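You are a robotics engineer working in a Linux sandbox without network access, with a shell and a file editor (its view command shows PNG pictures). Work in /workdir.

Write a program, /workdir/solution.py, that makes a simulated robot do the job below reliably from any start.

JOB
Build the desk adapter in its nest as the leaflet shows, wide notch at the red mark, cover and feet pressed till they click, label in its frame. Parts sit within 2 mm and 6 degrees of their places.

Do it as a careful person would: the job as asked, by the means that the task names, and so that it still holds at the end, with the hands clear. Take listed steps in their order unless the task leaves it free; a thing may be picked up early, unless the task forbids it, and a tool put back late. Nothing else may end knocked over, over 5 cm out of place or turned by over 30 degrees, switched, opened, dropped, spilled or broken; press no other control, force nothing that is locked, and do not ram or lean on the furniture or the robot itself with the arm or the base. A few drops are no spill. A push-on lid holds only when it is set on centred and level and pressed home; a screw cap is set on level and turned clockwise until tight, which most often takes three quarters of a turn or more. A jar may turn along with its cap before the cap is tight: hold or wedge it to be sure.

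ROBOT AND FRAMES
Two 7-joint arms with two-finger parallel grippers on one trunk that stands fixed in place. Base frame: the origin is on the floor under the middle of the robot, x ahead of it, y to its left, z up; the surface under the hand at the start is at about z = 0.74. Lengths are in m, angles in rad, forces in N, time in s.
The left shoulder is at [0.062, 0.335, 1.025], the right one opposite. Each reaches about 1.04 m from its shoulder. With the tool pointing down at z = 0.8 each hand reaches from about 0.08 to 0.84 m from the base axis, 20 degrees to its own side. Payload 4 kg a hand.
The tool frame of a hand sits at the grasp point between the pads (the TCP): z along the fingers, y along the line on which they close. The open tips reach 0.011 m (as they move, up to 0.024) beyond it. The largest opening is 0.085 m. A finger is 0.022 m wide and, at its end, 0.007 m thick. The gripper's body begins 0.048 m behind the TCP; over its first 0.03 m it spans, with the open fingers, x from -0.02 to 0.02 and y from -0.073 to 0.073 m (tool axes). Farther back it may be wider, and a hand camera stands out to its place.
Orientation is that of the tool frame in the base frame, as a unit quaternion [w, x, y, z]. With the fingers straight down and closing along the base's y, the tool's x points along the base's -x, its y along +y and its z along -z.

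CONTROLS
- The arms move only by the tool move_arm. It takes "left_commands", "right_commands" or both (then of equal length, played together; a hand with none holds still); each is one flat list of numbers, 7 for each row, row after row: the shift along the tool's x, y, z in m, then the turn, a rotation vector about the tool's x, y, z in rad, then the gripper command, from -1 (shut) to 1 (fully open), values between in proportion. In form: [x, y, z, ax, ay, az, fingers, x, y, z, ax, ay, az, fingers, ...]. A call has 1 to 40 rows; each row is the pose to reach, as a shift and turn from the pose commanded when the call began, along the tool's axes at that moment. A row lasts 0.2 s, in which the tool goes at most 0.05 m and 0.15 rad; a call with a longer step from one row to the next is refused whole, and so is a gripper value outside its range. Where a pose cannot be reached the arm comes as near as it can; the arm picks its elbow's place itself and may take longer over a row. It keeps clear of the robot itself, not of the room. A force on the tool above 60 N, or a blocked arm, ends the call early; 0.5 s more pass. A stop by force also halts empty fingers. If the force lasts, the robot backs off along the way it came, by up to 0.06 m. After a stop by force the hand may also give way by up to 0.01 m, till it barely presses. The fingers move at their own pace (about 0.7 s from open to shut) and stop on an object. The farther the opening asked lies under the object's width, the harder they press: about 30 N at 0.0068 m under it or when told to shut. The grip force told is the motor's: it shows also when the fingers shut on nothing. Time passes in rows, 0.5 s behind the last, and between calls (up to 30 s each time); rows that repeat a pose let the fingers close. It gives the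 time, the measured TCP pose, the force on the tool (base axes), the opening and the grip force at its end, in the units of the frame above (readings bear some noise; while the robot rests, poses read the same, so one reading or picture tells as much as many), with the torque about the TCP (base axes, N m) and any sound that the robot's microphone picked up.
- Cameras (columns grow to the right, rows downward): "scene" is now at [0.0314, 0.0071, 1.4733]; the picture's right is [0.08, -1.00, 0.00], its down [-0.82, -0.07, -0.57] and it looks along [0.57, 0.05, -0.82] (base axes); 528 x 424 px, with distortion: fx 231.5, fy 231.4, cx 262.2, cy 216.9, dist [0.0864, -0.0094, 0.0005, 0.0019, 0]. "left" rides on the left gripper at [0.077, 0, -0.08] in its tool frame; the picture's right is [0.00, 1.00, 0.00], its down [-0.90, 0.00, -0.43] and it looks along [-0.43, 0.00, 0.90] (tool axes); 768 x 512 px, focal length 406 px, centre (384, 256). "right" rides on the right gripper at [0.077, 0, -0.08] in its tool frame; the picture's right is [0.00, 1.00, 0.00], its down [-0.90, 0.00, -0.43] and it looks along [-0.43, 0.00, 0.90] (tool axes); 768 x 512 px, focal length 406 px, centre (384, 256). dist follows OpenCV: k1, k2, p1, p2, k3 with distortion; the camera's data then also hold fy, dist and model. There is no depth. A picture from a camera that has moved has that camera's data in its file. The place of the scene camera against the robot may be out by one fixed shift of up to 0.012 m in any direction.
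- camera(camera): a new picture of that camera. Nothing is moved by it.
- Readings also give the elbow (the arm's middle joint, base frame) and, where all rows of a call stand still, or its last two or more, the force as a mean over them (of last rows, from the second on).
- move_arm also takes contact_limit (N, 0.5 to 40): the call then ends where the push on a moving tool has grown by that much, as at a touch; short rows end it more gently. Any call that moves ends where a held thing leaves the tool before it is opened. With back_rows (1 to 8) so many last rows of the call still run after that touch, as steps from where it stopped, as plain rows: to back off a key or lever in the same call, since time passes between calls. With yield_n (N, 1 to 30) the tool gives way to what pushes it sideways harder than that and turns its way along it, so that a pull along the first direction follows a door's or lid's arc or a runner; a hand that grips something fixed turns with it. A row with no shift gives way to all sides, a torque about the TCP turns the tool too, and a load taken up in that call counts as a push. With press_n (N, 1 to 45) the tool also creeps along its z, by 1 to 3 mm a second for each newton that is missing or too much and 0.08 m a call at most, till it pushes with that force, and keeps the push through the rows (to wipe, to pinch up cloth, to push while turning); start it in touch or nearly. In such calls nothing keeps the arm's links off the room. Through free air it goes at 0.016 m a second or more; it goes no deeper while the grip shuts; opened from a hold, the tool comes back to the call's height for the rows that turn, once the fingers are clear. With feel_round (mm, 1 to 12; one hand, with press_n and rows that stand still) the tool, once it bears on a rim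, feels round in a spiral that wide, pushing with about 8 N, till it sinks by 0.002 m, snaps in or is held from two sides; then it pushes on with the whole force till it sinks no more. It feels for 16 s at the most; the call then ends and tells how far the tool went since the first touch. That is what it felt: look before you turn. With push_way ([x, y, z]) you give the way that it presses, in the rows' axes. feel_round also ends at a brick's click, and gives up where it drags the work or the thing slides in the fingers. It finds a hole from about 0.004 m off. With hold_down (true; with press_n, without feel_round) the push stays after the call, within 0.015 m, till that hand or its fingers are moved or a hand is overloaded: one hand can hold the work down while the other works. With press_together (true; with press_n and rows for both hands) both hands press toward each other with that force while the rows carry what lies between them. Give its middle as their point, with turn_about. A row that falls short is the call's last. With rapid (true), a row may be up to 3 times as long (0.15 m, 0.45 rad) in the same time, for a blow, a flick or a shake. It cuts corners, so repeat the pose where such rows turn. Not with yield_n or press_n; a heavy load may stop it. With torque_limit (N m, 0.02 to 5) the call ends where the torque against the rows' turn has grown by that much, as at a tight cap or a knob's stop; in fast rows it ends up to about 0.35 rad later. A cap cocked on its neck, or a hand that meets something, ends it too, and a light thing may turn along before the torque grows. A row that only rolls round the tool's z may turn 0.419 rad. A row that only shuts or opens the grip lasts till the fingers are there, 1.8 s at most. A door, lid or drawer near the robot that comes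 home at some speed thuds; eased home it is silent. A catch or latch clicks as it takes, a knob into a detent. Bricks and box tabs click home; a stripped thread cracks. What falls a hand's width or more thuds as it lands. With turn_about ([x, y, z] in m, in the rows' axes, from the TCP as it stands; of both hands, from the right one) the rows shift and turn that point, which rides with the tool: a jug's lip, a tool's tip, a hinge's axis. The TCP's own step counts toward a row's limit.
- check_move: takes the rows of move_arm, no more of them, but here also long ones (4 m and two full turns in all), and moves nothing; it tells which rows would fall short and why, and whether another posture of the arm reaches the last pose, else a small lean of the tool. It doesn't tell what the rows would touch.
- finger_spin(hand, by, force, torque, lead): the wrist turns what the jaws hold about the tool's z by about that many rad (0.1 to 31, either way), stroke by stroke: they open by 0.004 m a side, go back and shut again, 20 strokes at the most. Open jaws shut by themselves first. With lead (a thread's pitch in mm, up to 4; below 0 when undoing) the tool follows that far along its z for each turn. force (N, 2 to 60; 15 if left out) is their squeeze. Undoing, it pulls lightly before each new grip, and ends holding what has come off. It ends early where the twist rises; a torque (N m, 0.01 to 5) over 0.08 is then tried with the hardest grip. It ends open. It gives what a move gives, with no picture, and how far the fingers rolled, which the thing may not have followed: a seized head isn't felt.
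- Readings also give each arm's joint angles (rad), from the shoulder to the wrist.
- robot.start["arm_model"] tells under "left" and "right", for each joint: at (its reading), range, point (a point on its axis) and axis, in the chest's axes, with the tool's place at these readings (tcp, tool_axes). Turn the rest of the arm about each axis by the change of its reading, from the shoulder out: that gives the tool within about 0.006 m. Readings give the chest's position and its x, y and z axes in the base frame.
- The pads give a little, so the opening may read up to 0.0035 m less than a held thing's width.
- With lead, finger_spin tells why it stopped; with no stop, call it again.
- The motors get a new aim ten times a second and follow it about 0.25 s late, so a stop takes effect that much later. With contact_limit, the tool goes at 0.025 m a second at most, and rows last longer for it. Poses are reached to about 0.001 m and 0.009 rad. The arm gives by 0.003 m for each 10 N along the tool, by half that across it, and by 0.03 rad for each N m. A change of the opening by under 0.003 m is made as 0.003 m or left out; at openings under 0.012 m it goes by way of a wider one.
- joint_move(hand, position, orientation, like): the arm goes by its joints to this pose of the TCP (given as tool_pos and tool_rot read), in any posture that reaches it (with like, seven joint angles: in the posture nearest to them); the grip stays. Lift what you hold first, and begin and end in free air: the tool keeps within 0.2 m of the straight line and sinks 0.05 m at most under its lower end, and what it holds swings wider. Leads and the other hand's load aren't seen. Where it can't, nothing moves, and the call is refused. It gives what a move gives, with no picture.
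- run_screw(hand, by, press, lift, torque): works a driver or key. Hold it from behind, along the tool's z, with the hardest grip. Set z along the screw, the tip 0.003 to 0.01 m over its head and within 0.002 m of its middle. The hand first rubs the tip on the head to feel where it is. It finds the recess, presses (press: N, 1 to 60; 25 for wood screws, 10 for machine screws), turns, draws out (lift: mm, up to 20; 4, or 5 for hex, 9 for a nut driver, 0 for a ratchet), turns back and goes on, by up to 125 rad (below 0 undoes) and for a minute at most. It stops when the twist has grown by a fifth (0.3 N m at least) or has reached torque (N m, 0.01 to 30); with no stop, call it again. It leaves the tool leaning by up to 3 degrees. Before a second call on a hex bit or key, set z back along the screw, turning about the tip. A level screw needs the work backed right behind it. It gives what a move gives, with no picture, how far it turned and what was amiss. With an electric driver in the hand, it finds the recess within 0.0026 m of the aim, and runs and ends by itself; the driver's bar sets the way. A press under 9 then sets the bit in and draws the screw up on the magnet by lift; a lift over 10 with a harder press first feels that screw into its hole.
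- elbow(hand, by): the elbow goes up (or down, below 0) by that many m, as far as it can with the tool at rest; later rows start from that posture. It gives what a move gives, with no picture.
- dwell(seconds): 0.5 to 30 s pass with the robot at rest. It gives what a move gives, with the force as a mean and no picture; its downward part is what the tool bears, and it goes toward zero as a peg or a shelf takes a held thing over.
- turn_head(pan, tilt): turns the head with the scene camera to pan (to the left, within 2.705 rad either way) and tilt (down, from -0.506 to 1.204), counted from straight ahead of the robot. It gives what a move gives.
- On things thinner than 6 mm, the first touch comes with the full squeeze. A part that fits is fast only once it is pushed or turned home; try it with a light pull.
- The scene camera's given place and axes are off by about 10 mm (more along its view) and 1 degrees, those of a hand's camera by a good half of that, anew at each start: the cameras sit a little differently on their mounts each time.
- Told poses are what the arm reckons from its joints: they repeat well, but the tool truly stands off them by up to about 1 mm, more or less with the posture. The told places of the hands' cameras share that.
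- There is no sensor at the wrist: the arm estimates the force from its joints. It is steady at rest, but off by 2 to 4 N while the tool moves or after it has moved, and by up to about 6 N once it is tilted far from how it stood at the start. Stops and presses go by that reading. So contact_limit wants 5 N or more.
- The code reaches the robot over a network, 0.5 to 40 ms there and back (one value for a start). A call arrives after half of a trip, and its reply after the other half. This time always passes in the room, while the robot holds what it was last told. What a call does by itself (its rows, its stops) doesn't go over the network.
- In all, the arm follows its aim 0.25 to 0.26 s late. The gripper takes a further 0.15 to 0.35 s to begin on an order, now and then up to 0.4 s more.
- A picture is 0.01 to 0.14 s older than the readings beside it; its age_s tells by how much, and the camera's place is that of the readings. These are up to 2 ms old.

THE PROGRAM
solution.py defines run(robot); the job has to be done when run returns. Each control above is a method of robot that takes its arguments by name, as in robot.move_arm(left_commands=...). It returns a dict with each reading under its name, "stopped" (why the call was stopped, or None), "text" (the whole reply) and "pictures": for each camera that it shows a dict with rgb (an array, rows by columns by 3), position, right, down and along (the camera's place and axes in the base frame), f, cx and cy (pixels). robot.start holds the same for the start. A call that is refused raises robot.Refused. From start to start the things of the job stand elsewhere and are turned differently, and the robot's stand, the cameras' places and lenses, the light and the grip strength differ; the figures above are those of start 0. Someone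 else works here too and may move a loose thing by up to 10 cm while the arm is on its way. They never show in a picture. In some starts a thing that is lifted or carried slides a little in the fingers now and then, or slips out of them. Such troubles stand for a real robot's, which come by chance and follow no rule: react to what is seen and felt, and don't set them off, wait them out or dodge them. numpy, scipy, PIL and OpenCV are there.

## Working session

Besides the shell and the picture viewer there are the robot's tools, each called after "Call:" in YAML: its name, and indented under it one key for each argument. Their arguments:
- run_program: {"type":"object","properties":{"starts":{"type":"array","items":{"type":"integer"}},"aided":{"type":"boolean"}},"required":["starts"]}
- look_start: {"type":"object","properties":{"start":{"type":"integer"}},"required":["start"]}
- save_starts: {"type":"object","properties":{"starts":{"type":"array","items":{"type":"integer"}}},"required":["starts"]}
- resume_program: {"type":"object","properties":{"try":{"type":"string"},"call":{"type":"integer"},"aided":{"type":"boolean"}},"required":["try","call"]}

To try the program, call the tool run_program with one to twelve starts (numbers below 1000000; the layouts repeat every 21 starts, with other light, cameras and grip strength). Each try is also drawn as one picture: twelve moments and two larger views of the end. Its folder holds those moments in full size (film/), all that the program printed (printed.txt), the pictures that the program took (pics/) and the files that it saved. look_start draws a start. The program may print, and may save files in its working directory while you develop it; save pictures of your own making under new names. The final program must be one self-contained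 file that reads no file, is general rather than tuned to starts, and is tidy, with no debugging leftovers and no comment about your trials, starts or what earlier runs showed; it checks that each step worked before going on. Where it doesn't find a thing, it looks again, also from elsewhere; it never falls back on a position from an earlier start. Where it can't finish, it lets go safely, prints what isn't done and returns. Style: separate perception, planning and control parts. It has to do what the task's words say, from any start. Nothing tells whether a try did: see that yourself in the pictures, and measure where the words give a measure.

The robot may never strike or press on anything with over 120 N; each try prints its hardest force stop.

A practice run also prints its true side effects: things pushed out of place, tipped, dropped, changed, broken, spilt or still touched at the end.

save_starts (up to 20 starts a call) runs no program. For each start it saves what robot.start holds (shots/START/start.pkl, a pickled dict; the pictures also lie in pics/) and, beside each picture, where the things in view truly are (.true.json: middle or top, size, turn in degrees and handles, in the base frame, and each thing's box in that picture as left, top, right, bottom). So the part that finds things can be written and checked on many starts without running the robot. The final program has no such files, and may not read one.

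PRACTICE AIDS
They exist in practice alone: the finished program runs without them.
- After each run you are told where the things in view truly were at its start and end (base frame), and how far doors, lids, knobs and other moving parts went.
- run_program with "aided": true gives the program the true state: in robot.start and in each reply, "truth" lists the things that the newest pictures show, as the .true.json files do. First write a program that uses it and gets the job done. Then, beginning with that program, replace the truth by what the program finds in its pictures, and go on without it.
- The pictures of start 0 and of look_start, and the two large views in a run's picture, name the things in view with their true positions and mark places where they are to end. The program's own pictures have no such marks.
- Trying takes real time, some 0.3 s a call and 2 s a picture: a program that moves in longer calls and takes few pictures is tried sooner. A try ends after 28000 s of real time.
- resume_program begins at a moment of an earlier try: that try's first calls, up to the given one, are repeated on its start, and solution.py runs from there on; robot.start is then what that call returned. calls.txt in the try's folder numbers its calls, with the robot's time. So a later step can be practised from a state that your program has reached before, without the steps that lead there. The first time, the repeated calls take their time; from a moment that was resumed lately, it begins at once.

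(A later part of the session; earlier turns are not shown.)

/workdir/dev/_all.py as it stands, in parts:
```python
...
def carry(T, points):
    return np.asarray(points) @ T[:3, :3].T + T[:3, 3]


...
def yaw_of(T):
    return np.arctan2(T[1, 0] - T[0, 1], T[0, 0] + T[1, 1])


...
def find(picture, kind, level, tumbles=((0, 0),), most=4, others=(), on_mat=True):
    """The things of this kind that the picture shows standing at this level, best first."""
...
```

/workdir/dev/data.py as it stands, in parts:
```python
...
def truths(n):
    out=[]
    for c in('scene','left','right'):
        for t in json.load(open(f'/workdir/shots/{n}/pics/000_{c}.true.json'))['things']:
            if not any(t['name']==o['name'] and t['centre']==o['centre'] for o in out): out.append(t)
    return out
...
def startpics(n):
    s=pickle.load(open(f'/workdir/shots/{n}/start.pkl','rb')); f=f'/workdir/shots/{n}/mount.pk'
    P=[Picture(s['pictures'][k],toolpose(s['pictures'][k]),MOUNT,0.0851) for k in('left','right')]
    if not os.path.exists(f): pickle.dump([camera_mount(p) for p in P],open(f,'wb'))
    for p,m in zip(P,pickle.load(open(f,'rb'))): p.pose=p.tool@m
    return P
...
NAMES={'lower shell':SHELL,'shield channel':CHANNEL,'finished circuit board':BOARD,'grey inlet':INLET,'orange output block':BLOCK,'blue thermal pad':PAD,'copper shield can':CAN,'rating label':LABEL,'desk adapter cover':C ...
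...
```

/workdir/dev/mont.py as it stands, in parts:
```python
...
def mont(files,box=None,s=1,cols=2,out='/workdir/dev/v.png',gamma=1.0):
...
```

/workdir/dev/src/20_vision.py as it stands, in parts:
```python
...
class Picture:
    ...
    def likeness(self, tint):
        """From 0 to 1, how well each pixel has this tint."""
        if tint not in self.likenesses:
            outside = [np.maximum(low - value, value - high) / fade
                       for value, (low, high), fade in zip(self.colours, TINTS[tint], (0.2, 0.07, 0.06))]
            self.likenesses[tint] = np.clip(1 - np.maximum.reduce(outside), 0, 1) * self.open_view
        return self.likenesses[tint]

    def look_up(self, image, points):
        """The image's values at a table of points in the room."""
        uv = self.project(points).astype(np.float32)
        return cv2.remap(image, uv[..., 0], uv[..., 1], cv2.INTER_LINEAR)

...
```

```bash
cd /workdir/dev; cat src/40_linkage.py src/60_arm.py; cat lib.py data.py build.py t_find.py x_label1.py
```

```text
# ======================================================================================== Planning


class Linkage:
    """What an arm can reach with its elbow up, and ways between poses that keep its wrist in range."""

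    def __init__(self, start, side):
        model = start['arm_model'][side]
        joints = np.array(model['point'])
        self.shoulder = np.array(start['chest position']) + [*joints[0, :2], joints[1, 2]]
        self.upper, self.fore = norm(joints[3] - joints[1]), norm(joints[5] - joints[3])
        self.hand, self.sense = norm(model['tcp'] - joints[5]), -np.sign(model['axis'][0][2])

    def forearm(self, point, along):
        """Distance from shoulder to wrist, and the forearm's axes, for a tool at `point`."""
        way = point - self.hand * along - self.shoulder
        d = norm(way)
        at_wrist = np.arccos(np.clip((d * d + self.fore ** 2 - self.upper ** 2) / (2 * d * self.fore), -1, 1))
        slope = at_wrist - np.arcsin(way[2] / d)
        return d, hand_axes(np.arctan2(way[1], way[0]), np.pi / 2 - slope)

    def posture(self, T):
        """Stretch of the arm, bend of the wrist, the tool's whole roll, and the last joint's part of it."""
        stretch, axes = self.forearm(T[:3, 3], T[:3, 2])
        local = axes.T @ T[:3, :3]
        bend, roll = tilt_of(local), yaw_of(local)
        sideways = wrap(np.arctan2(-local[1, 2], -local[0, 2]), np.pi if local[0, 2] > 0.3 else 2 * np.pi)
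        if abs(sideways) > np.pi / 2 and bend < 1.0:
            sideways = wrap(sideways, np.pi)
        return stretch, bend, roll, roll - sideways * min(1.0, bend / 0.8)

    def angles(self, T):
        """The joint angles for T with the elbow up."""
        stretch, bend, roll, last = self.posture(T)
        axes = self.forearm(T[:3, 3], T[:3, 2])[1]
        elbow = T[:3, 3] - self.hand * T[:3, 2] - self.fore * axes[:, 2] - self.shoulder
        rise = np.arccos(np.clip(elbow[2] / self.upper, -1, 1))
        fold = np.arccos(np.clip(unit(elbow) @ axes[:, 2], -1, 1))
        heading = np.arctan2(axes[0, 1], -axes[1, 1])
        if T[:3, 2] @ axes[:, 0] > 0 and abs(roll - last) < np.pi / 2:
            bend = -bend
        return [float(a) for a in (-self.sense * heading, rise, 0, fold, self.sense * (roll - last), bend, self.sense * last)]

    def strain(self, T):
        """0 for an easy pose, 1 at the edge of the arm's range, infinite beyond it."""
        stretch, bend, roll, last = self.posture(T)
        full = self.upper + self.fore
        worst = max((stretch - 0.93 * full) / (0.06 * full), (0.32 - stretch) / 0.055, (bend - 1.7) / 0.27,
                    (max(abs(roll), abs(last)) - 2.55) / 0.4, 0.0)
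        return worst if worst <= 1 else np.inf

    def sweep(self, A, B, roll=None, count=24):
        """Poses along the straight line from A to B; `roll` tells which way round the wrist now stands."""
        first, last = self.posture(A)[2], self.posture(B)[2]
        if roll is not None:
            first = roll + wrap(first - roll)
        if gap_between(A, B)[1] < 0.3 and abs(first + wrap(last - first)) < 3.4:
            return [blend(A, B, s) for s in np.linspace(0, 1, count)]
        tip, poses = swing(A[:3, 2], B[:3, 2]), []
        for s in np.linspace(0, 1, count):
            point, along = A[:3, 3] + s * (B[:3, 3] - A[:3, 3]), turn(tip * s) @ A[:3, 2]
            axes = self.forearm(point, along)[1]
            poses.append(frame(point, turn(swing(axes[:, 2], along)) @ axes @ turn(EZ * (first + s * (last - first)))))
        return poses
# ========================================================================================= Control


class Arm:
    """One arm: the pose last commanded (`aim`), its readings, and its moves."""

    def __init__(self, robot, side):
        self.robot, self.side = robot, side
        self.linkage = Linkage(robot.start, side)
        self.offset, self.opening, self.mount = np.zeros(3), WIDEST, MOUNT
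        self.read(robot.start)
        self.picture(robot.start)
        self.aim = self.pose

    def read(self, reply):
        w, x, y, z = reply[self.side + '_tool_rot']
        point = np.array(reply[self.side + '_tool_pos']) + self.offset
        self.pose = frame(point, Rotation.from_quat([x, y, z, w]).as_matrix())
        self.width, self.force = reply[self.side + '_width'], np.array(reply[self.side + '_wrist_force'])
        joints = reply[self.side + '_joint angles']
        self.roll = (joints[4] + joints[6]) * self.linkage.sense
        self.elbow = np.array(reply[self.side + '_elbow'])
        self.stopped, self.text = reply['stopped'], reply['text']

    def picture(self, reply=None):
        """A picture from this hand. The camera's data also tell the tool's pose more finely than the readings."""
        data = (reply or self.robot.camera(camera=self.side))['pictures'][self.side]
        u, _, vt = np.linalg.svd(np.stack([data['right'], data['down'], data['along']], 1))
        tool = frame(data['position'], u @ vt) @ inv(MOUNT)
        self.offset = self.offset + tool[:3, 3] - self.pose[:3, 3]
        self.pose = tool
        return Picture(data, tool, self.mount, self.width)

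    def send(self, poses, **options):
        """One call of move_arm. Returns whether the arm came to the last pose."""
        order = float(np.clip(2 * self.opening / WIDEST - 1, -1, 1))
        rows = [float(value) for T in poses for value in (*step_between(self.aim, T), order)]
        self.read(self.robot.move_arm(**{self.side + '_commands': rows}, **options))
        distance, angle = gap_between(self.pose, poses[-1])
        there = not self.stopped and distance < 4 * MM and angle < 0.04
        self.aim = poses[-1] if there and 'press_n' not in options else self.pose
        return there

    def follow(self, way, speed=0.22, spin=0.7, **options):
        """Goes through these poses at up to `speed` m/s and `spin` rad/s, easing in and out."""
        way = [self.aim, *way]
        effort = [max(d / (0.2 * speed), a / (0.2 * spin), 1e-6) for d, a in map(gap_between, way, way[1:])]
        marks = np.r_[0, np.cumsum(effort)]
        count = int(np.ceil(marks[-1])) + 1
        while True:
            paces = np.minimum(np.minimum(np.arange(1, count + 1), np.arange(count, 0, -1) - 0.6) / 2.5, 1.0)
            if paces.sum() >= marks[-1]:
                break
            count += 1
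        places = np.interp(np.cumsum(paces) * marks[-1] / paces.sum(), marks, np.arange(len(way)))
        rows = [blend(way[k], way[k + 1], s - k) for s in places for k in [min(int(s), len(way) - 2)]]
        while rows:
            many = next((k for k, T in enumerate(rows[:40]) if gap_between(self.aim, T)[1] > 2.9), 40)
            if not self.send(rows[:many], **options):
                return False
            rows = rows[many:]
        return True

    def unfold(self, T):
        """Goes to T by the joints, ending with the elbow up. Only for free air."""
        x, y, z, w = Rotation.from_matrix(T[:3, :3]).as_quat().tolist()
        try:
            self.read(self.robot.joint_move(hand=self.side, position=T[:3, 3].tolist(), orientation=[w, x, y, z],
                                            like=self.linkage.angles(T)))
        except self.robot.Refused:
            return False
        self.aim = self.pose
        return not self.stopped

    def probe(self, T, limit=6.0, speed=0.015):
        """Goes straight to T, stopping at a touch. Returns whether it got there untouched."""
        distance, angle = gap_between(self.aim, T)
        count = int(np.clip(np.ceil(max(distance / (0.2 * speed), angle / 0.03)), 1, 40))
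        return self.send([blend(self.aim, T, (k + 1) / count) for k in range(count)], contact_limit=limit)

    def grip(self, opening):
        self.opening = opening
        self.send([self.aim])

    def rest(self, rows=2):
        self.send([self.aim] * rows)
"""dev: all of src in this namespace"""
import sys,pickle,glob,json,os,time
sys.path.insert(0,'/workdir/dev')
import build as _b
exec(compile(_b.source(),'/workdir/dev/_all.py','exec')); open('/workdir/dev/_all.py','w').write(_b.source())
from mont import mont
np.set_printoptions(precision=3,suppress=True,linewidth=170)
def toolpose(c):
    u,_,vt=np.linalg.svd(np.stack([c['right'],c['down'],c['along']],1)); return frame(c['position'],u@vt)@inv(MOUNT)
def overlay(p,items,s=3,gamma=0.7,pad=15,others=(),box=None):
    E=[p.edges(sh,T,others) for sh,T in items]; U=np.concatenate([e[2] for e in E])
    if box: lo,hi=np.array(box[:2]),np.array(box[2:])
    else: lo=np.maximum(U.min(0)-pad,0).astype(int); hi=np.minimum(U.max(0)+pad,p.size).astype(int)
    im=cv2.resize((255*(p.rgb[lo[1]:hi[1],lo[0]:hi[0]]/255.)**gamma).astype('u1'),None,fx=s,fy=s,interpolation=cv2.INTER_CUBIC)
    for e,col in zip(E,itertools.cycle([(255,0,0),(0,255,255),(255,0,255),(255,255,0)])):
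        for u in e[2]: cv2.circle(im,tuple((((u-lo+0.5)*s-0.5)*16).astype(int).tolist()),12,col,-1,cv2.LINE_AA,4)
    return im
from lib import *
def truths(n):
    out=[]
    for c in('scene','left','right'):
        for t in json.load(open(f'/workdir/shots/{n}/pics/000_{c}.true.json'))['things']:
            if not any(t['name']==o['name'] and t['centre']==o['centre'] for o in out): out.append(t)
    return out
STARTS=sorted(int(n) for n in os.listdir('/workdir/shots'))
def startpics(n):
    s=pickle.load(open(f'/workdir/shots/{n}/start.pkl','rb')); f=f'/workdir/shots/{n}/mount.pk'
    P=[Picture(s['pictures'][k],toolpose(s['pictures'][k]),MOUNT,0.0851) for k in('left','right')]
    if not os.path.exists(f): pickle.dump([camera_mount(p) for p in P],open(f,'wb'))
    for p,m in zip(P,pickle.load(open(f,'rb'))): p.pose=p.tool@m
    return P
def lp(f):
    d=pickle.load(open(f,'rb')); c=d['pictures'][d['side']]; p=Picture(c,toolpose(c),MOUNT,d['last'][d['side']+'_width']); p.pose=p.tool@camera_mount(p); return p
NAMES={'lower shell':SHELL,'shield channel':CHANNEL,'finished circuit board':BOARD,'grey inlet':INLET,'orange output block':BLOCK,'blue thermal pad':PAD,'copper shield can':CAN,'rating label':LABEL,'desk adapter cover':COVER,'rubber foot':FOOT,'label feeder':FEEDER}
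def tpose(t):
    k=NAMES.get(t['name']); T=flat(*t['centre'][:2],t['foot_top_z'][0],t['yaw']*DEG)
    if k is INLET: T=T@frame((0,-0.00145,0))
    if k is BLOCK: T=T@frame((0,0.00145,0))
    if k is FEEDER: T=T@frame((0,0.004,0))
    if k is FOOT and t['tilt']==180: T=T@frame((0,0,0.012),turn(EX*np.pi))
    return k,T
"""python build.py [tail.py]: joins src/*.py (and a dev tail) into solution.py"""
import sys,glob
def source(): return '\n\n'.join(open(f).read().rstrip('\n')+'\n' for f in sorted(glob.glob('/workdir/dev/src/*.py')))
if __name__=='__main__':
    s=source()+''.join('\n\n'+open(t).read() for t in sys.argv[1:])
    compile(s,'solution.py','exec'); open('/workdir/solution.py','w').write(s); print(s.count('\n'),'lines')
from data import *
kinds=[k for k in list(NAMES.values())+[NEST] if len(sys.argv)<2 or any(a in k.name for a in sys.argv[1:])]
R={k:[] for k in kinds}; FP={k:[] for k in kinds}; tm={k:0 for k in kinds}
for n in STARTS[:24]:
    tr=[tpose(t) for t in truths(n)]
    for i,p in enumerate(startpics(n)):
        for k in kinds:
            t0=time.time(); F=find(p,k,0.74+k.stand,most=8 if k is FOOT else 3,on_mat=not k.stand); tm[k]+=time.time()-t0; used=set()
            for kk,T in tr:
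                if kk is not k: continue
                vis=p.in_sight(carry(T,k.shape.corners),[(p.fingers,p.tool,0.003)]+[(FEEDER.shape,U,0) for q,U in tr if q is FEEDER and k not in(FEEDER,LABEL)]).mean()
                m=[f for f in F if norm((f.T-T)[:2,3])<0.02]; used|=set(m)
                if vis==1: R[k].append((n,i,m[0].score,m[0].margin,norm((m[0].T-T)[:2,3])*1e3,(m[0].T-T)[2,3]*1e3,twist_between(k,T,m[0].T)/DEG) if m else (n,i,0,0,0,0,0))
            FP[k]+=[(round(float(f.score),2),n,i,*f.T[:2,3].round(3).tolist())+((round(float(f.margin),2),round(float(yaw_of(f.T)/DEG))) if k is NEST else ()) for f in F if f not in used]
for k in kinds:
    a=np.array(R[k]).reshape(-1,7); ok=a[a[:,2]>0]
    print(k.name,len(a),'missed',a[a[:,2]==0][:,:2].astype(int).tolist(),'t',round(tm[k]/48,2))
    if len(ok): print('   score',np.percentile(ok[:,2],[0,10,50]).round(2),'margin',np.percentile(ok[:,3],[0,10,50]).round(2),'err',np.percentile(ok[:,4],[50,90,100]).round(1),'dz',np.percentile(ok[:,5],[10,50,90]).round(1),'twist',np.median(ok[:,6]).round(1),'wrong',[(int(r[0]),int(r[1]),round(float(r[3]),2),int(r[6])) for r in ok if r[6]>8])
    print('   FP',len(FP[k]),sorted(FP[k])[::-1][:5] if k is not NEST else sorted(FP[k])[::-1][-8:])
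import pickle
np.set_printoptions(precision=4,suppress=True,linewidth=170)
def truth(r,name): return [t for t in r.get('truth',{}) if t['name']==name] if isinstance(r.get('truth'),list) else r.get('truth')
def lookfrom(eye,target,up):
    z=unit(np.array(target)-eye); x=unit(np.cross(z,up)); return frame(eye,np.stack([x,np.cross(z,x),z],1))@inv(MOUNT)
def go(a,T,**k):
    way=a.linkage.sweep(a.aim,T,a.roll); n=int(norm(swing(a.aim[:3,2],T[:3,2]))/0.5)+1
    for part in np.array_split(np.array(way),n):
        ok=a.follow(list(part),**k); el=[l for l in a.text.split('\n') if l.startswith(a.side+'_elbow') or l.startswith(a.side+'_joint')]
        print(a.side,'go',ok,a.pose[:3,3],a.stopped,a.force,round(a.width,4),el)
        if not ok: raise SystemExit
        if n>1:
            r=a.robot.elbow(hand=a.side,by=0.4); a.read(r); print('  elbow',r['clock'],r[a.side+'_elbow'],r[a.side+'_joint angles'],a.pose[:3,3],r['stopped'],r['text'][-200:].split('\n')[-2:])
    return ok
def run(robot):
    L,R=Arm(robot,'left'),Arm(robot,'right')
    def both(n):
        for a in (L,R):
            r=robot.camera(camera=a.side); 
        print(n,[t for t in r['truth'] if 'rating' in t['name']])
    lab=flat(0.529,0.361,0.8155,-88*DEG)
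    TL=frame((0.50,0.47,0.93),hand_axes(100*DEG,-25*DEG)); print(L.linkage.posture(TL))
    go(L,TL)
    G=frame((0.026,-0.025,0),np.stack([-EY,EZ,-EX],1))
    T=lab@G; print(np.linalg.det(T[:3,:3]),R.linkage.posture(T),R.linkage.posture(T@frame(R=turn(EZ*np.pi))))
    R.opening=0.03
    H=raised(backed(T,0.07),0.14); print(R.linkage.angles(H),R.unfold(H),R.text); go(R,backed(T,0.07),speed=0.1); both('before')
    print(R.probe(T,8,0.025),R.stopped); both('around')
    R.grip(0.0); print(R.text); both('gripped')
    for k,d in enumerate((0.006,0.015,0.03,0.05)):
        go(R,lab@frame((0,-d,d/3))@G,speed=0.03); both('pull%d'%k)
    T2=raised(R.aim,0.03); go(R,T2); 
    go(R,T2@frame(R=turn(EZ*0.8))); both('rolled')
    go(R,T2); R.grip(0.02); both('opened')
```

View /workdir/start0/pics/000_scene.png

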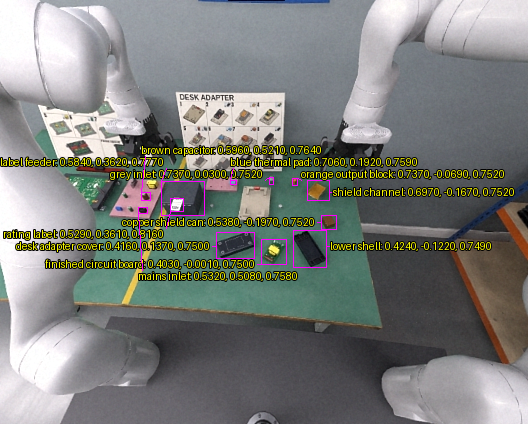

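View /workdir/start0/pics/000_right.png

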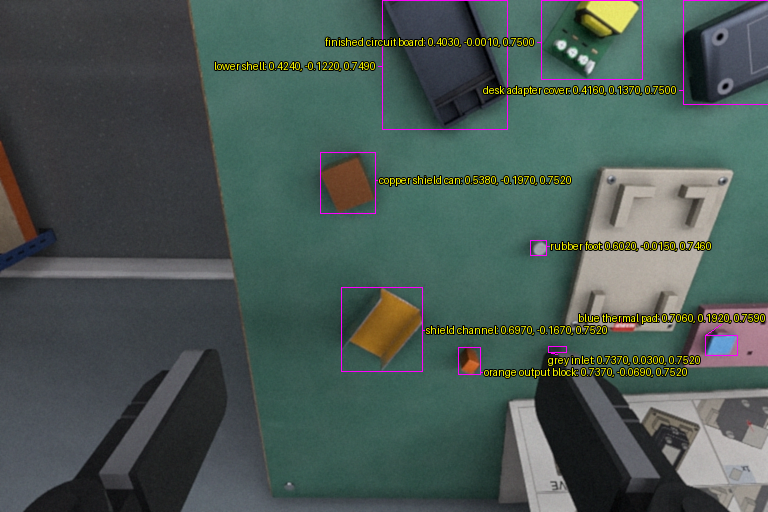

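```bash
cd /workdir/dev; cat lay.py; head -45 tab.txt; cat mont.py; cat /workdir/shots/0/pics/000_right.true.json | head -60
```

```text
import json,pickle,numpy as np,os,cv2,sys
sys.path.insert(0,'/workdir/dev')
from base import *
S=sorted(int(x) for x in os.listdir('shots'))
for s in S:
    th=json.load(open(f'shots/{s}/pics/000_scene.true.json'))['things']
    d=pickle.load(open(f'shots/{s}/start.pkl','rb'))
    ft=[t for t in th if t['name']=='rubber foot']
    # red mark from scene camera
    c=d['pictures']['scene']; xs=np.arange(0.3,0.85,0.002); ys=np.arange(-0.2,0.35,0.002)
    out=[]
    for cam in ('left','right'):
        c=d['pictures'][cam]; X,Y=np.meshgrid(xs,ys,indexing='ij'); P=np.stack([X,Y,0*X+0.75],-1)-c['position']
        z=P@c['along']; u=P@c['right']/z*c['f']+c['cx']; v=P@c['down']/z*c['f']+c['cy']
        im=cv2.remap(c['rgb'],u.astype('f4'),v.astype('f4'),1).astype(int)
        m=((im[...,0]>=im[...,2]+4)&(abs(im[...,0]-im[...,1]-8)<12)&(im[...,1]>110)&(im[...,1]-im[...,2]<35)&(im[...,1]>im[...,2])&(X<0.78)).astype('u1')
        m=cv2.morphologyEx(m,cv2.MORPH_CLOSE,np.ones((5,5),'u1')); m=cv2.morphologyEx(m,cv2.MORPH_OPEN,np.ones((5,5),'u1'))
        for k in cv2.findContours(m,0,1)[0]:
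            (a,b),(w,h),an=cv2.minAreaRect(k)
            if 48<min(w,h)<62 and 72<max(w,h)<90: out.append((round(float(xs[0]+b*.002),3),round(float(ys[0]+a*.002),3),round(an if an<45 else an-90)))
    far=[(t['name'][:6],round(float(np.hypot(t['centre'][0]-.06,abs(t['centre'][1])-.33)),3)) for t in th if np.hypot(t['centre'][0]-.06,abs(t['centre'][1])-.33)>0.725 and t['name']!='leaflet']
    print(s,s%21,'nest',out[:1],len(ft),[t['centre'][:2] for t in ft if t['tilt']],[t['name'] for t in th if t['tilt'] and t not in ft],far)
--- 0 [0.5726, 0.3785, 0.9828] [0.5172, -0.1665, 1.0323] [0.08, 0.96] [-0.0001, 0.0001, 1.0248] 406.4 406.4 231.5
    lower shell [0.424, -0.122, 0.749] [0.058, 0.124, 0.018] 119.0 0
    shield channel [0.697, -0.167, 0.752] [0.051, 0.076, 0.024] -123.0 0
    finished circuit board [0.403, -0.001, 0.75] [0.047, 0.084, 0.021] 62.0 0
    grey inlet [0.737, 0.03, 0.752] [0.024, 0.017, 0.024] 7.0 0
    orange output block [0.737, -0.069, 0.752] [0.016, 0.017, 0.024] 153.0 0
    blue thermal pad [0.706, 0.192, 0.759] [0.024, 0.024, 0.003] -88.0 0
    copper shield can [0.538, -0.197, 0.752] [0.039, 0.035, 0.024] 22.0 0
    rating label [0.529, 0.361, 0.816] [0.034, 0.056, 0.0] -88.0 0
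    desk adapter cover [0.416, 0.137, 0.75] [0.058, 0.124, 0.02] 26.0 0
    rubber foot [0.584, 0.256, 0.746] [0.013, 0.013, 0.012] -26.0 0
    rubber foot [0.602, -0.015, 0.746] [0.013, 0.013, 0.012] 26.0 0
    rubber foot [0.503, 0.225, 0.746] [0.013, 0.013, 0.012] -3.0 0
    rubber foot [0.721, 0.37, 0.746] [0.013, 0.013, 0.012] -37.0 0
    label feeder [0.584, 0.362, 0.777] [0.12, 0.118, 0.075] -88.0 0
    brown capacitor [0.596, 0.521, 0.764] [0.022, 0.022, 0.035] -90.0 0
    mains inlet [0.532, 0.508, 0.758] [0.024, 0.016, 0.023] -90.0 0
--- 1 [0.4463, 0.1105, 1.0897] [0.4867, -0.2416, 1.0243] [0.031, 0.932] [0.0, -0.0001, 1.0246] 406.4 406.4 208.2
    lower shell [0.464, 0.012, 0.749] [0.058, 0.124, 0.018] 86.0 0
    shield channel [0.727, -0.187, 0.752] [0.051, 0.076, 0.024] 100.0 0
    finished circuit board [0.611, -0.233, 0.75] [0.047, 0.084, 0.021] -53.0 0
    grey inlet [0.537, -0.097, 0.752] [0.024, 0.017, 0.024] 100.0 0
    orange output block [0.459, -0.258, 0.752] [0.016, 0.017, 0.024] 58.0 0
    blue thermal pad [0.747, 0.137, 0.759] [0.024, 0.024, 0.003] -87.0 0
    copper shield can [0.759, -0.288, 0.752] [0.039, 0.035, 0.024] -133.0 0
    rating label [0.536, 0.276, 0.816] [0.034, 0.056, 0.0] -91.0 0
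    desk adapter cover [0.613, 0.127, 0.75] [0.058, 0.124, 0.02] 93.0 0
    rubber foot [0.688, 0.057, 0.746] [0.013, 0.013, 0.012] 3.0 0
    rubber foot [0.793, -0.025, 0.746] [0.013, 0.013, 0.012] 115.0 0
    rubber foot [0.77, -0.07, 0.746] [0.013, 0.013, 0.012] 180.0 0
    rubber foot [0.781, 0.028, 0.746] [0.013, 0.013, 0.012] 50.0 0
    label feeder [0.591, 0.275, 0.777] [0.12, 0.118, 0.075] -91.0 0
--- 2 [0.5002, 0.2128, 0.9839] [0.5152, -0.1724, 0.9901] [-0.07, 0.859] [0.0, 0.0002, 1.0249] 406.4 406.4 201.0
    lower shell [0.435, 0.061, 0.749] [0.058, 0.124, 0.018] 86.0 0
    shield channel [0.526, -0.073, 0.752] [0.051, 0.076, 0.024] -93.0 0
    finished circuit board [0.676, -0.043, 0.75] [0.047, 0.084, 0.021] 109.0 0
    grey inlet [0.583, -0.135, 0.752] [0.024, 0.017, 0.024] 10.0 0
    orange output block [0.586, -0.184, 0.752] [0.016, 0.017, 0.024] 134.0 0
    blue thermal pad [0.713, 0.241, 0.759] [0.024, 0.024, 0.003] -88.0 0
    copper shield can [0.509, -0.166, 0.752] [0.039, 0.035, 0.024] 159.0 0
    rating label [0.536, 0.383, 0.816] [0.034, 0.056, 0.0] -95.0 0
    desk adapter cover [0.444, 0.174, 0.75] [0.058, 0.124, 0.02] -44.0 0
    rubber foot [0.746, 0.115, 0.746] [0.013, 0.013, 0.012] 175.0 0
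    rubber foot [0.497, 0.303, 0.746] [0.013, 0.013, 0.012] -40.0 0
    rubber foot [0.535, 0.282, 0.746] [0.013, 0.013, 0.012] -155.0 0
import sys,pickle
from PIL import Image
def load(p):
    d=pickle.load(open(p,'rb')); return d['pictures'][d['side']]
def mont(files,box=None,s=1,cols=2,out='/workdir/dev/v.png',gamma=1.0):
    import numpy as np
    ims=[]
    for f in files:
        a=load(f)['rgb'] if isinstance(f,str) and f.endswith('pkl') else (np.array(Image.open(f).convert('RGB')) if isinstance(f,str) else f)
        if gamma!=1: a=(255*(a/255.)**gamma).astype('uint8')
        i=Image.fromarray(a)
        if box: i=i.crop(box)
        ims.append(i.resize((int(i.width*s),int(i.height*s)),Image.LANCZOS))
    w,h=max(i.width for i in ims),max(i.height for i in ims)
    W=Image.new('RGB',(w*cols,h*((len(ims)+cols-1)//cols)))
    for k,i in enumerate(ims): W.paste(i,(w*(k%cols),h*(k//cols)))
    W.save(out)
{"time_s": 0.0, "things": [{"name": "lower shell", "centre": [0.424, -0.122, 0.749], "size": [0.058, 0.124, 0.018], "yaw": 119.0, "tilt": 0, "foot_top_z": [0.74, 0.758], "box": [382, 0, 507, 129]}, {"name": "shield channel", "centre": [0.697, -0.167, 0.752], "size": [0.051, 0.076, 0.024], "yaw": -123.0, "tilt": 0, "foot_top_z": [0.74, 0.764], "box": [341, 287, 422, 371]}, {"name": "finished circuit board", "centre": [0.403, -0.001, 0.75], "size": [0.047, 0.084, 0.021], "yaw": 62.0, "tilt": 0, "foot_top_z": [0.74, 0.761], "box": [541, 0, 642, 79]}, {"name": "grey inlet", "centre": [0.737, 0.03, 0.752], "size": [0.024, 0.017, 0.024], "yaw": 7.0, "tilt": 0, "foot_top_z": [0.74, 0.764], "box": [548, 346, 566, 352]}, {"name": "orange output block", "centre": [0.737, -0.069, 0.752], "size": [0.016, 0.017, 0.024], "yaw": 153.0, "tilt": 0, "foot_top_z": [0.74, 0.764], "box":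 [458, 347, 480, 374]}, {"name": "blue thermal pad", "centre": [0.706, 0.192, 0.759], "size": [0.024, 0.024, 0.003], "yaw": -88.0, "tilt": 0, "foot_top_z": [0.758, 0.761], "box": [705, 335, 737, 355]}, {"name": "copper shield can", "centre": [0.538, -0.197, 0.752], "size": [0.039, 0.035, 0.024], "yaw": 22.0, "tilt": 0, "foot_top_z": [0.74, 0.764], "box": [320, 152, 375, 213]}, {"name": "rating label", "centre": [0.529, 0.361, 0.816], "size": [0.034, 0.056, 0.0], "yaw": -88.0, "tilt": 0, "foot_top_z": [0.815, 0.816]}, {"name": "desk adapter cover", "centre": [0.416, 0.137, 0.75], "size": [0.058, 0.124, 0.02], "yaw": 26.0, "tilt": 0, "foot_top_z": [0.74, 0.76], "box": [683, 0, 768, 104]}, {"name": "rubber foot", "centre": [0.584, 0.256, 0.746], "size": [0.013, 0.013, 0.012], "yaw": -26.0, "tilt": 0, "foot_top_z": [0.74, 0.752]}, {"name": "rubber foot", "centre": [0.602, -0.015, 0.746], "size": [0.013, 0.013, 0.012], "yaw": 26.0, "tilt": 0, "foot_top_z": [0.74, 0.752], "box": [530, 240, 546, 255]}, {"name": "rubber foot", "centre": [0.503, 0.225, 0.746], "size": [0.013, 0.013, 0.012], "yaw": -3.0, "tilt": 0, "foot_top_z": [0.74, 0.752]}, {"name": "rubber foot", "centre": [0.721, 0.37, 0.746], "size": [0.013, 0.013, 0.012], "yaw": -37.0, "tilt": 0, "foot_top_z": [0.74, 0.752]}, {"name": "label feeder", "centre": [0.584, 0.362, 0.777], "size": [0.12, 0.118, 0.075], "yaw": -88.0, "tilt": 0, "foot_top_z": [0.74, 0.815]}, {"name": "brown capacitor", "centre": [0.596, 0.521, 0.764], "size": [0.022, 0.022, 0.035], "yaw": -90.0, "tilt": 0, "foot_top_z": [0.746, 0.781]}, {"name": "mains inlet", "centre": [0.532, 0.508, 0.758], "size": [0.024, 0.016, 0.023], "yaw": -90.0, "tilt": 0, "foot_top_z": [0.746, 0.769]}]}
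```

View /workdir/dev/v3.png

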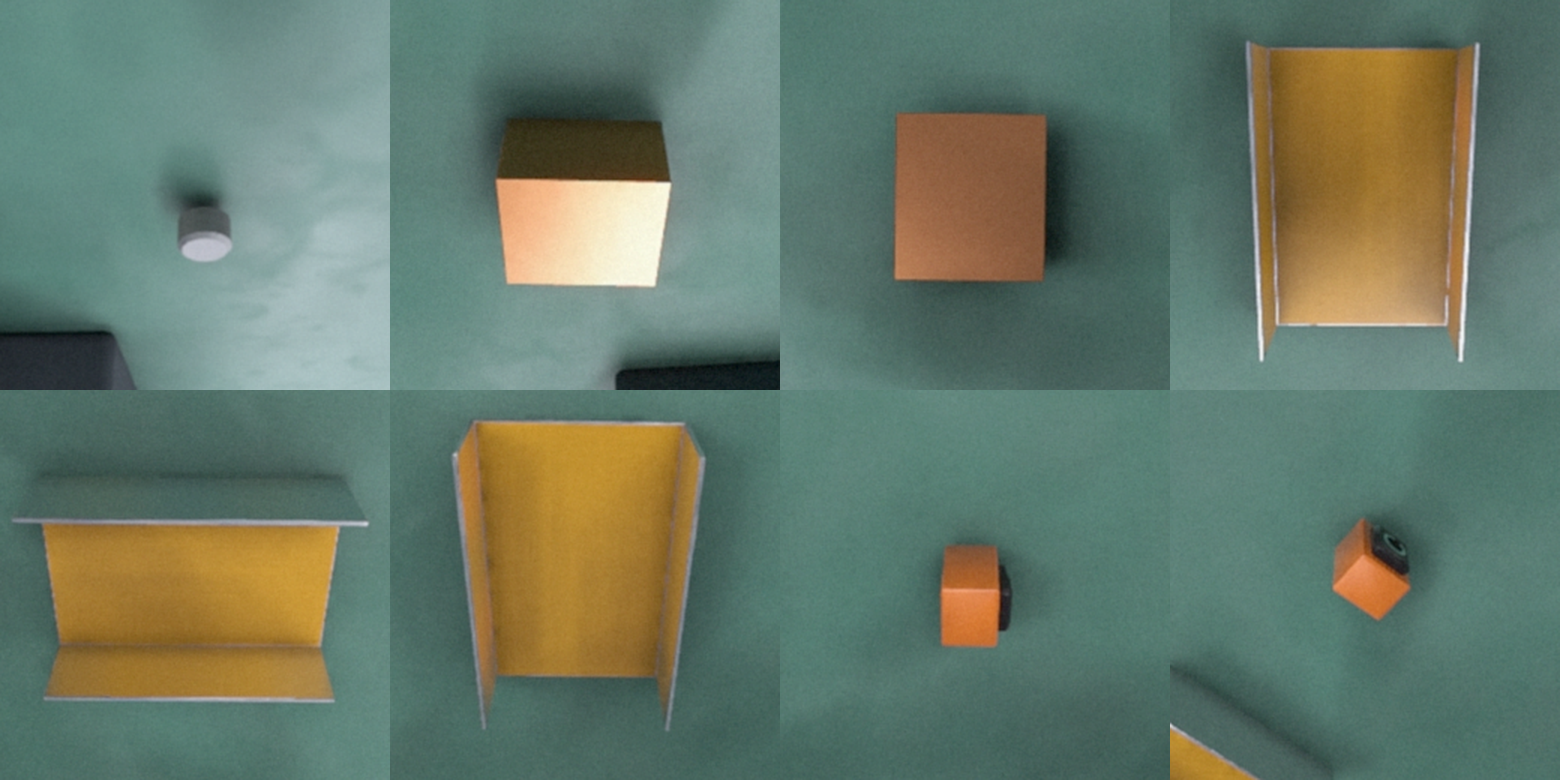

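```bash
cd /workdir/dev; cat > maps.py <<'E'
from data import *
W={}
ims=[]
for n in range(21):
    P=startpics(n)
    N=sorted([f for p in P for f in find(p,NEST,0.74,most=3)],key=lambda f:-f.score)
    W[n]=[('nest',N[0].T)]+[(k.name,T) for k,T in map(tpose,truths(n)) if k]
    print(n,N[0].T[:3,3],round(yaw_of(N[0].T)/DEG,1),round(N[0].score,2),len(W[n]))
    xs=np.arange(0.95,0.28,-0.002); ys=np.arange(0.6,-0.45,-0.002)
    C=np.stack(np.broadcast_arrays(xs[:,None],ys,0.745),-1)
    a=[p.look_up(p.rgb,C)*p.look_up(p.open_view,C)[...,None] for p in P]
    im=np.where((a[0].sum(2)>0)[...,None]&((ys>0.05)[None,:,None]|(a[1].sum(2)==0)[...,None]),a[0],a[1]).astype('u1').copy()
    K={k.name:k for k in list(NAMES.values())+[NEST]}
    for nm,T in W[n]:
        c=carry(T,K[nm].shape.corners); h=cv2.convexHull(np.c_[(0.6-c[:,1])/0.002,(0.95-c[:,0])/0.002].astype('i4'))
        cv2.polylines(im,[h],True,(255,0,0) if T[2,2]<0 else (255,255,255),1)
    cv2.putText(im,str(n),(5,20),0,0.7,(255,255,0),2); ims.append(im)
pickle.dump(W,open('layouts.pk','wb'))
mont(ims[:12],cols=3); mont(ims[12:],cols=3,out='v2.png')
E
python maps.py
```

```text
0 [0.61  0.084 0.741] -90.1 0.84 15
1 [ 0.66  -0.015  0.739] -89.9 0.9 15
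2 [0.609 0.084 0.74 ] -90.1 0.9 14
3 [0.662 0.086 0.74 ] -90.0 0.92 14
4 [0.61  0.085 0.74 ] -90.0 0.87 15
5 [0.609 0.136 0.74 ] -90.0 0.92 15
6 [ 0.611 -0.015  0.74 ] -89.9 0.92 15
7 [0.609 0.186 0.74 ] -89.7 0.91 13
8 [0.609 0.134 0.74 ] -89.9 0.91 12
9 [0.61  0.086 0.741] -89.9 0.84 13
10 [ 0.611 -0.015  0.739] -90.0 0.89 15
11 [0.61  0.135 0.739] -89.9 0.78 15
12 [0.611 0.135 0.739] -90.2 0.9 15
13 [0.661 0.035 0.74 ] -89.8 0.89 14
14 [0.611 0.135 0.74 ] -89.9 0.87 15
15 [0.611 0.087 0.739] -89.9 0.91 15
16 [0.661 0.035 0.739] -90.0 0.91 14
17 [0.661 0.034 0.74 ] -90.2 0.89 15
18 [0.661 0.085 0.74 ] -90.1 0.89 14
19 [0.66  0.036 0.739] -89.9 0.92 15
20 [ 0.609 -0.013  0.74 ] -89.9 0.88 14
```

View /workdir/dev/v.png

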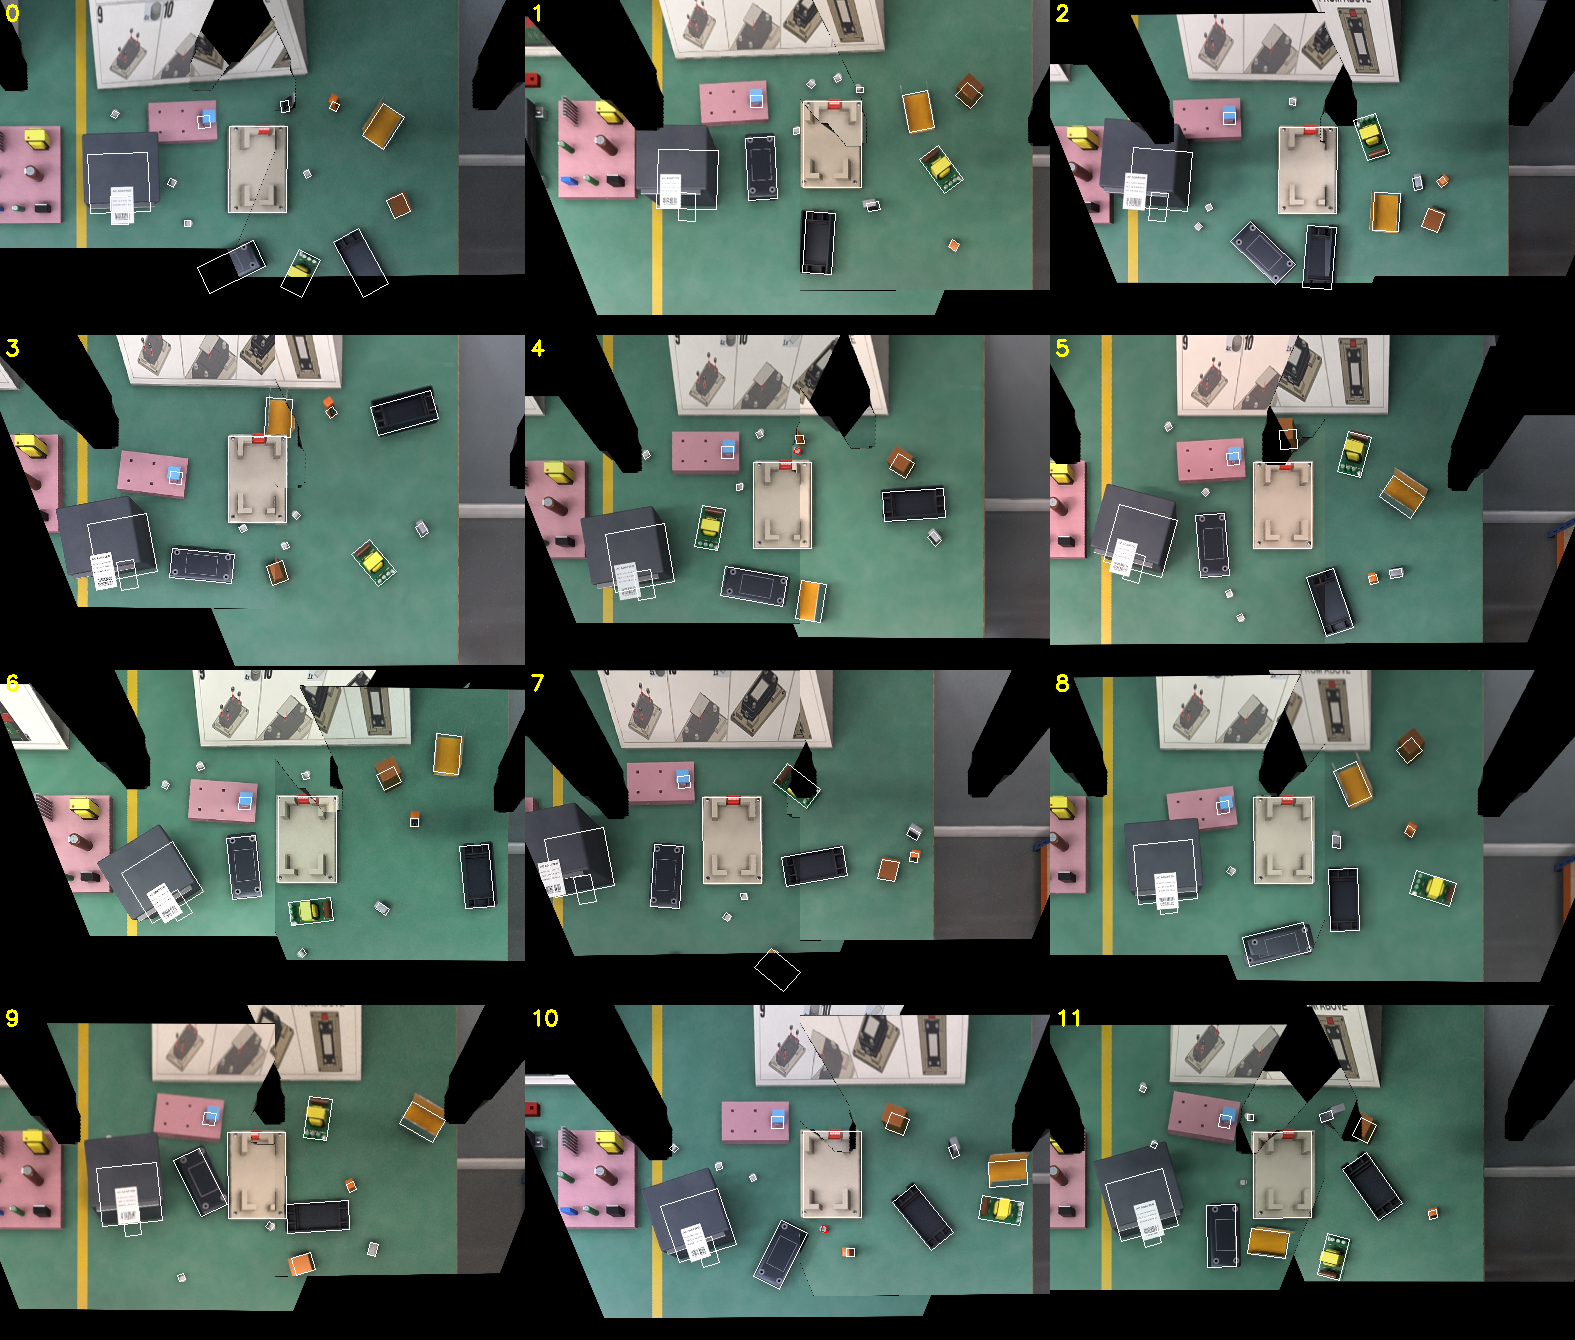

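```bash
cd /workdir/dev
cat > t3.py <<'E'
from data import *
ims=[]
for n in (1,4,6,10):
    p=startpics(n)[0]
    xs=np.arange(0.95,0.5,-0.001); ys=np.arange(0.62,0.0,-0.001)
    C=np.stack(np.broadcast_arrays(xs[:,None],ys,0.746),-1)
    pk=p.look_up(p.likeness('pink'),C); wh=np.maximum(p.look_up(p.likeness('white'),C),p.look_up(p.likeness('beige'),C))
    m=cv2.morphologyEx((pk>0.5).astype('u1'),cv2.MORPH_CLOSE,np.ones((9,9),'u1'))
    print(n,[np.round(np.r_[r[0],r[1],r[2]],1) for r in map(cv2.minAreaRect,cv2.findContours(m,0,1)[0]) if min(r[1])>30])
    ims+=[p.look_up(p.rgb,C),(np.dstack([pk,p.look_up(p.likeness('mat'),C),wh])*255).astype('u1')]
mont(ims,cols=4,s=0.6)
E
python t3.py; ls /workdir/runs; ls /workdir/runs/006_start0 | head -80 | tr '\n' ' '
```

```text
1 [array([164.5, 300.5, 193. , 153. ,  90. ]), array([437.3, 207.2,  82. , 131.8,  86.6])]
4 [array([ 70.9, 351.1, 197.4, 140.2,  89.4]), array([380.5, 235.5,  81. , 133. ,  90. ])]
6 [array([168., 348., 192., 142.,  90.]), array([464.7, 263.7, 132. ,  80.5,   4. ])]
10 [array([164.5, 350.5, 197. , 155. ,  90. ]), array([480. , 235.5,  81. , 132. ,  90. ])]
002_start1
004_start0
005_start0
006_start0
008_start10
009_start0
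010_start0
011_start0
012_start0
block0.pkl block1.pkl block2.pkl board0.pkl board1.pkl board2.pkl board3.pkl board4.pkl calls.txt can0.pkl can1.pkl chan0.pkl chan1.pkl chan2.pkl cover0.pkl cover1.pkl cover2.pkl cover3.pkl film film.png foot0.pkl label0.pkl label1.pkl label2.pkl label3.pkl nest0.pkl nest1.pkl nest2.pkl nest3.pkl nest4.pkl nest5.pkl nest6.pkl pics printed.txt shell0.pkl shell1.pkl shell2.pkl shell3.pkl shell4.pkl solution.py 
```

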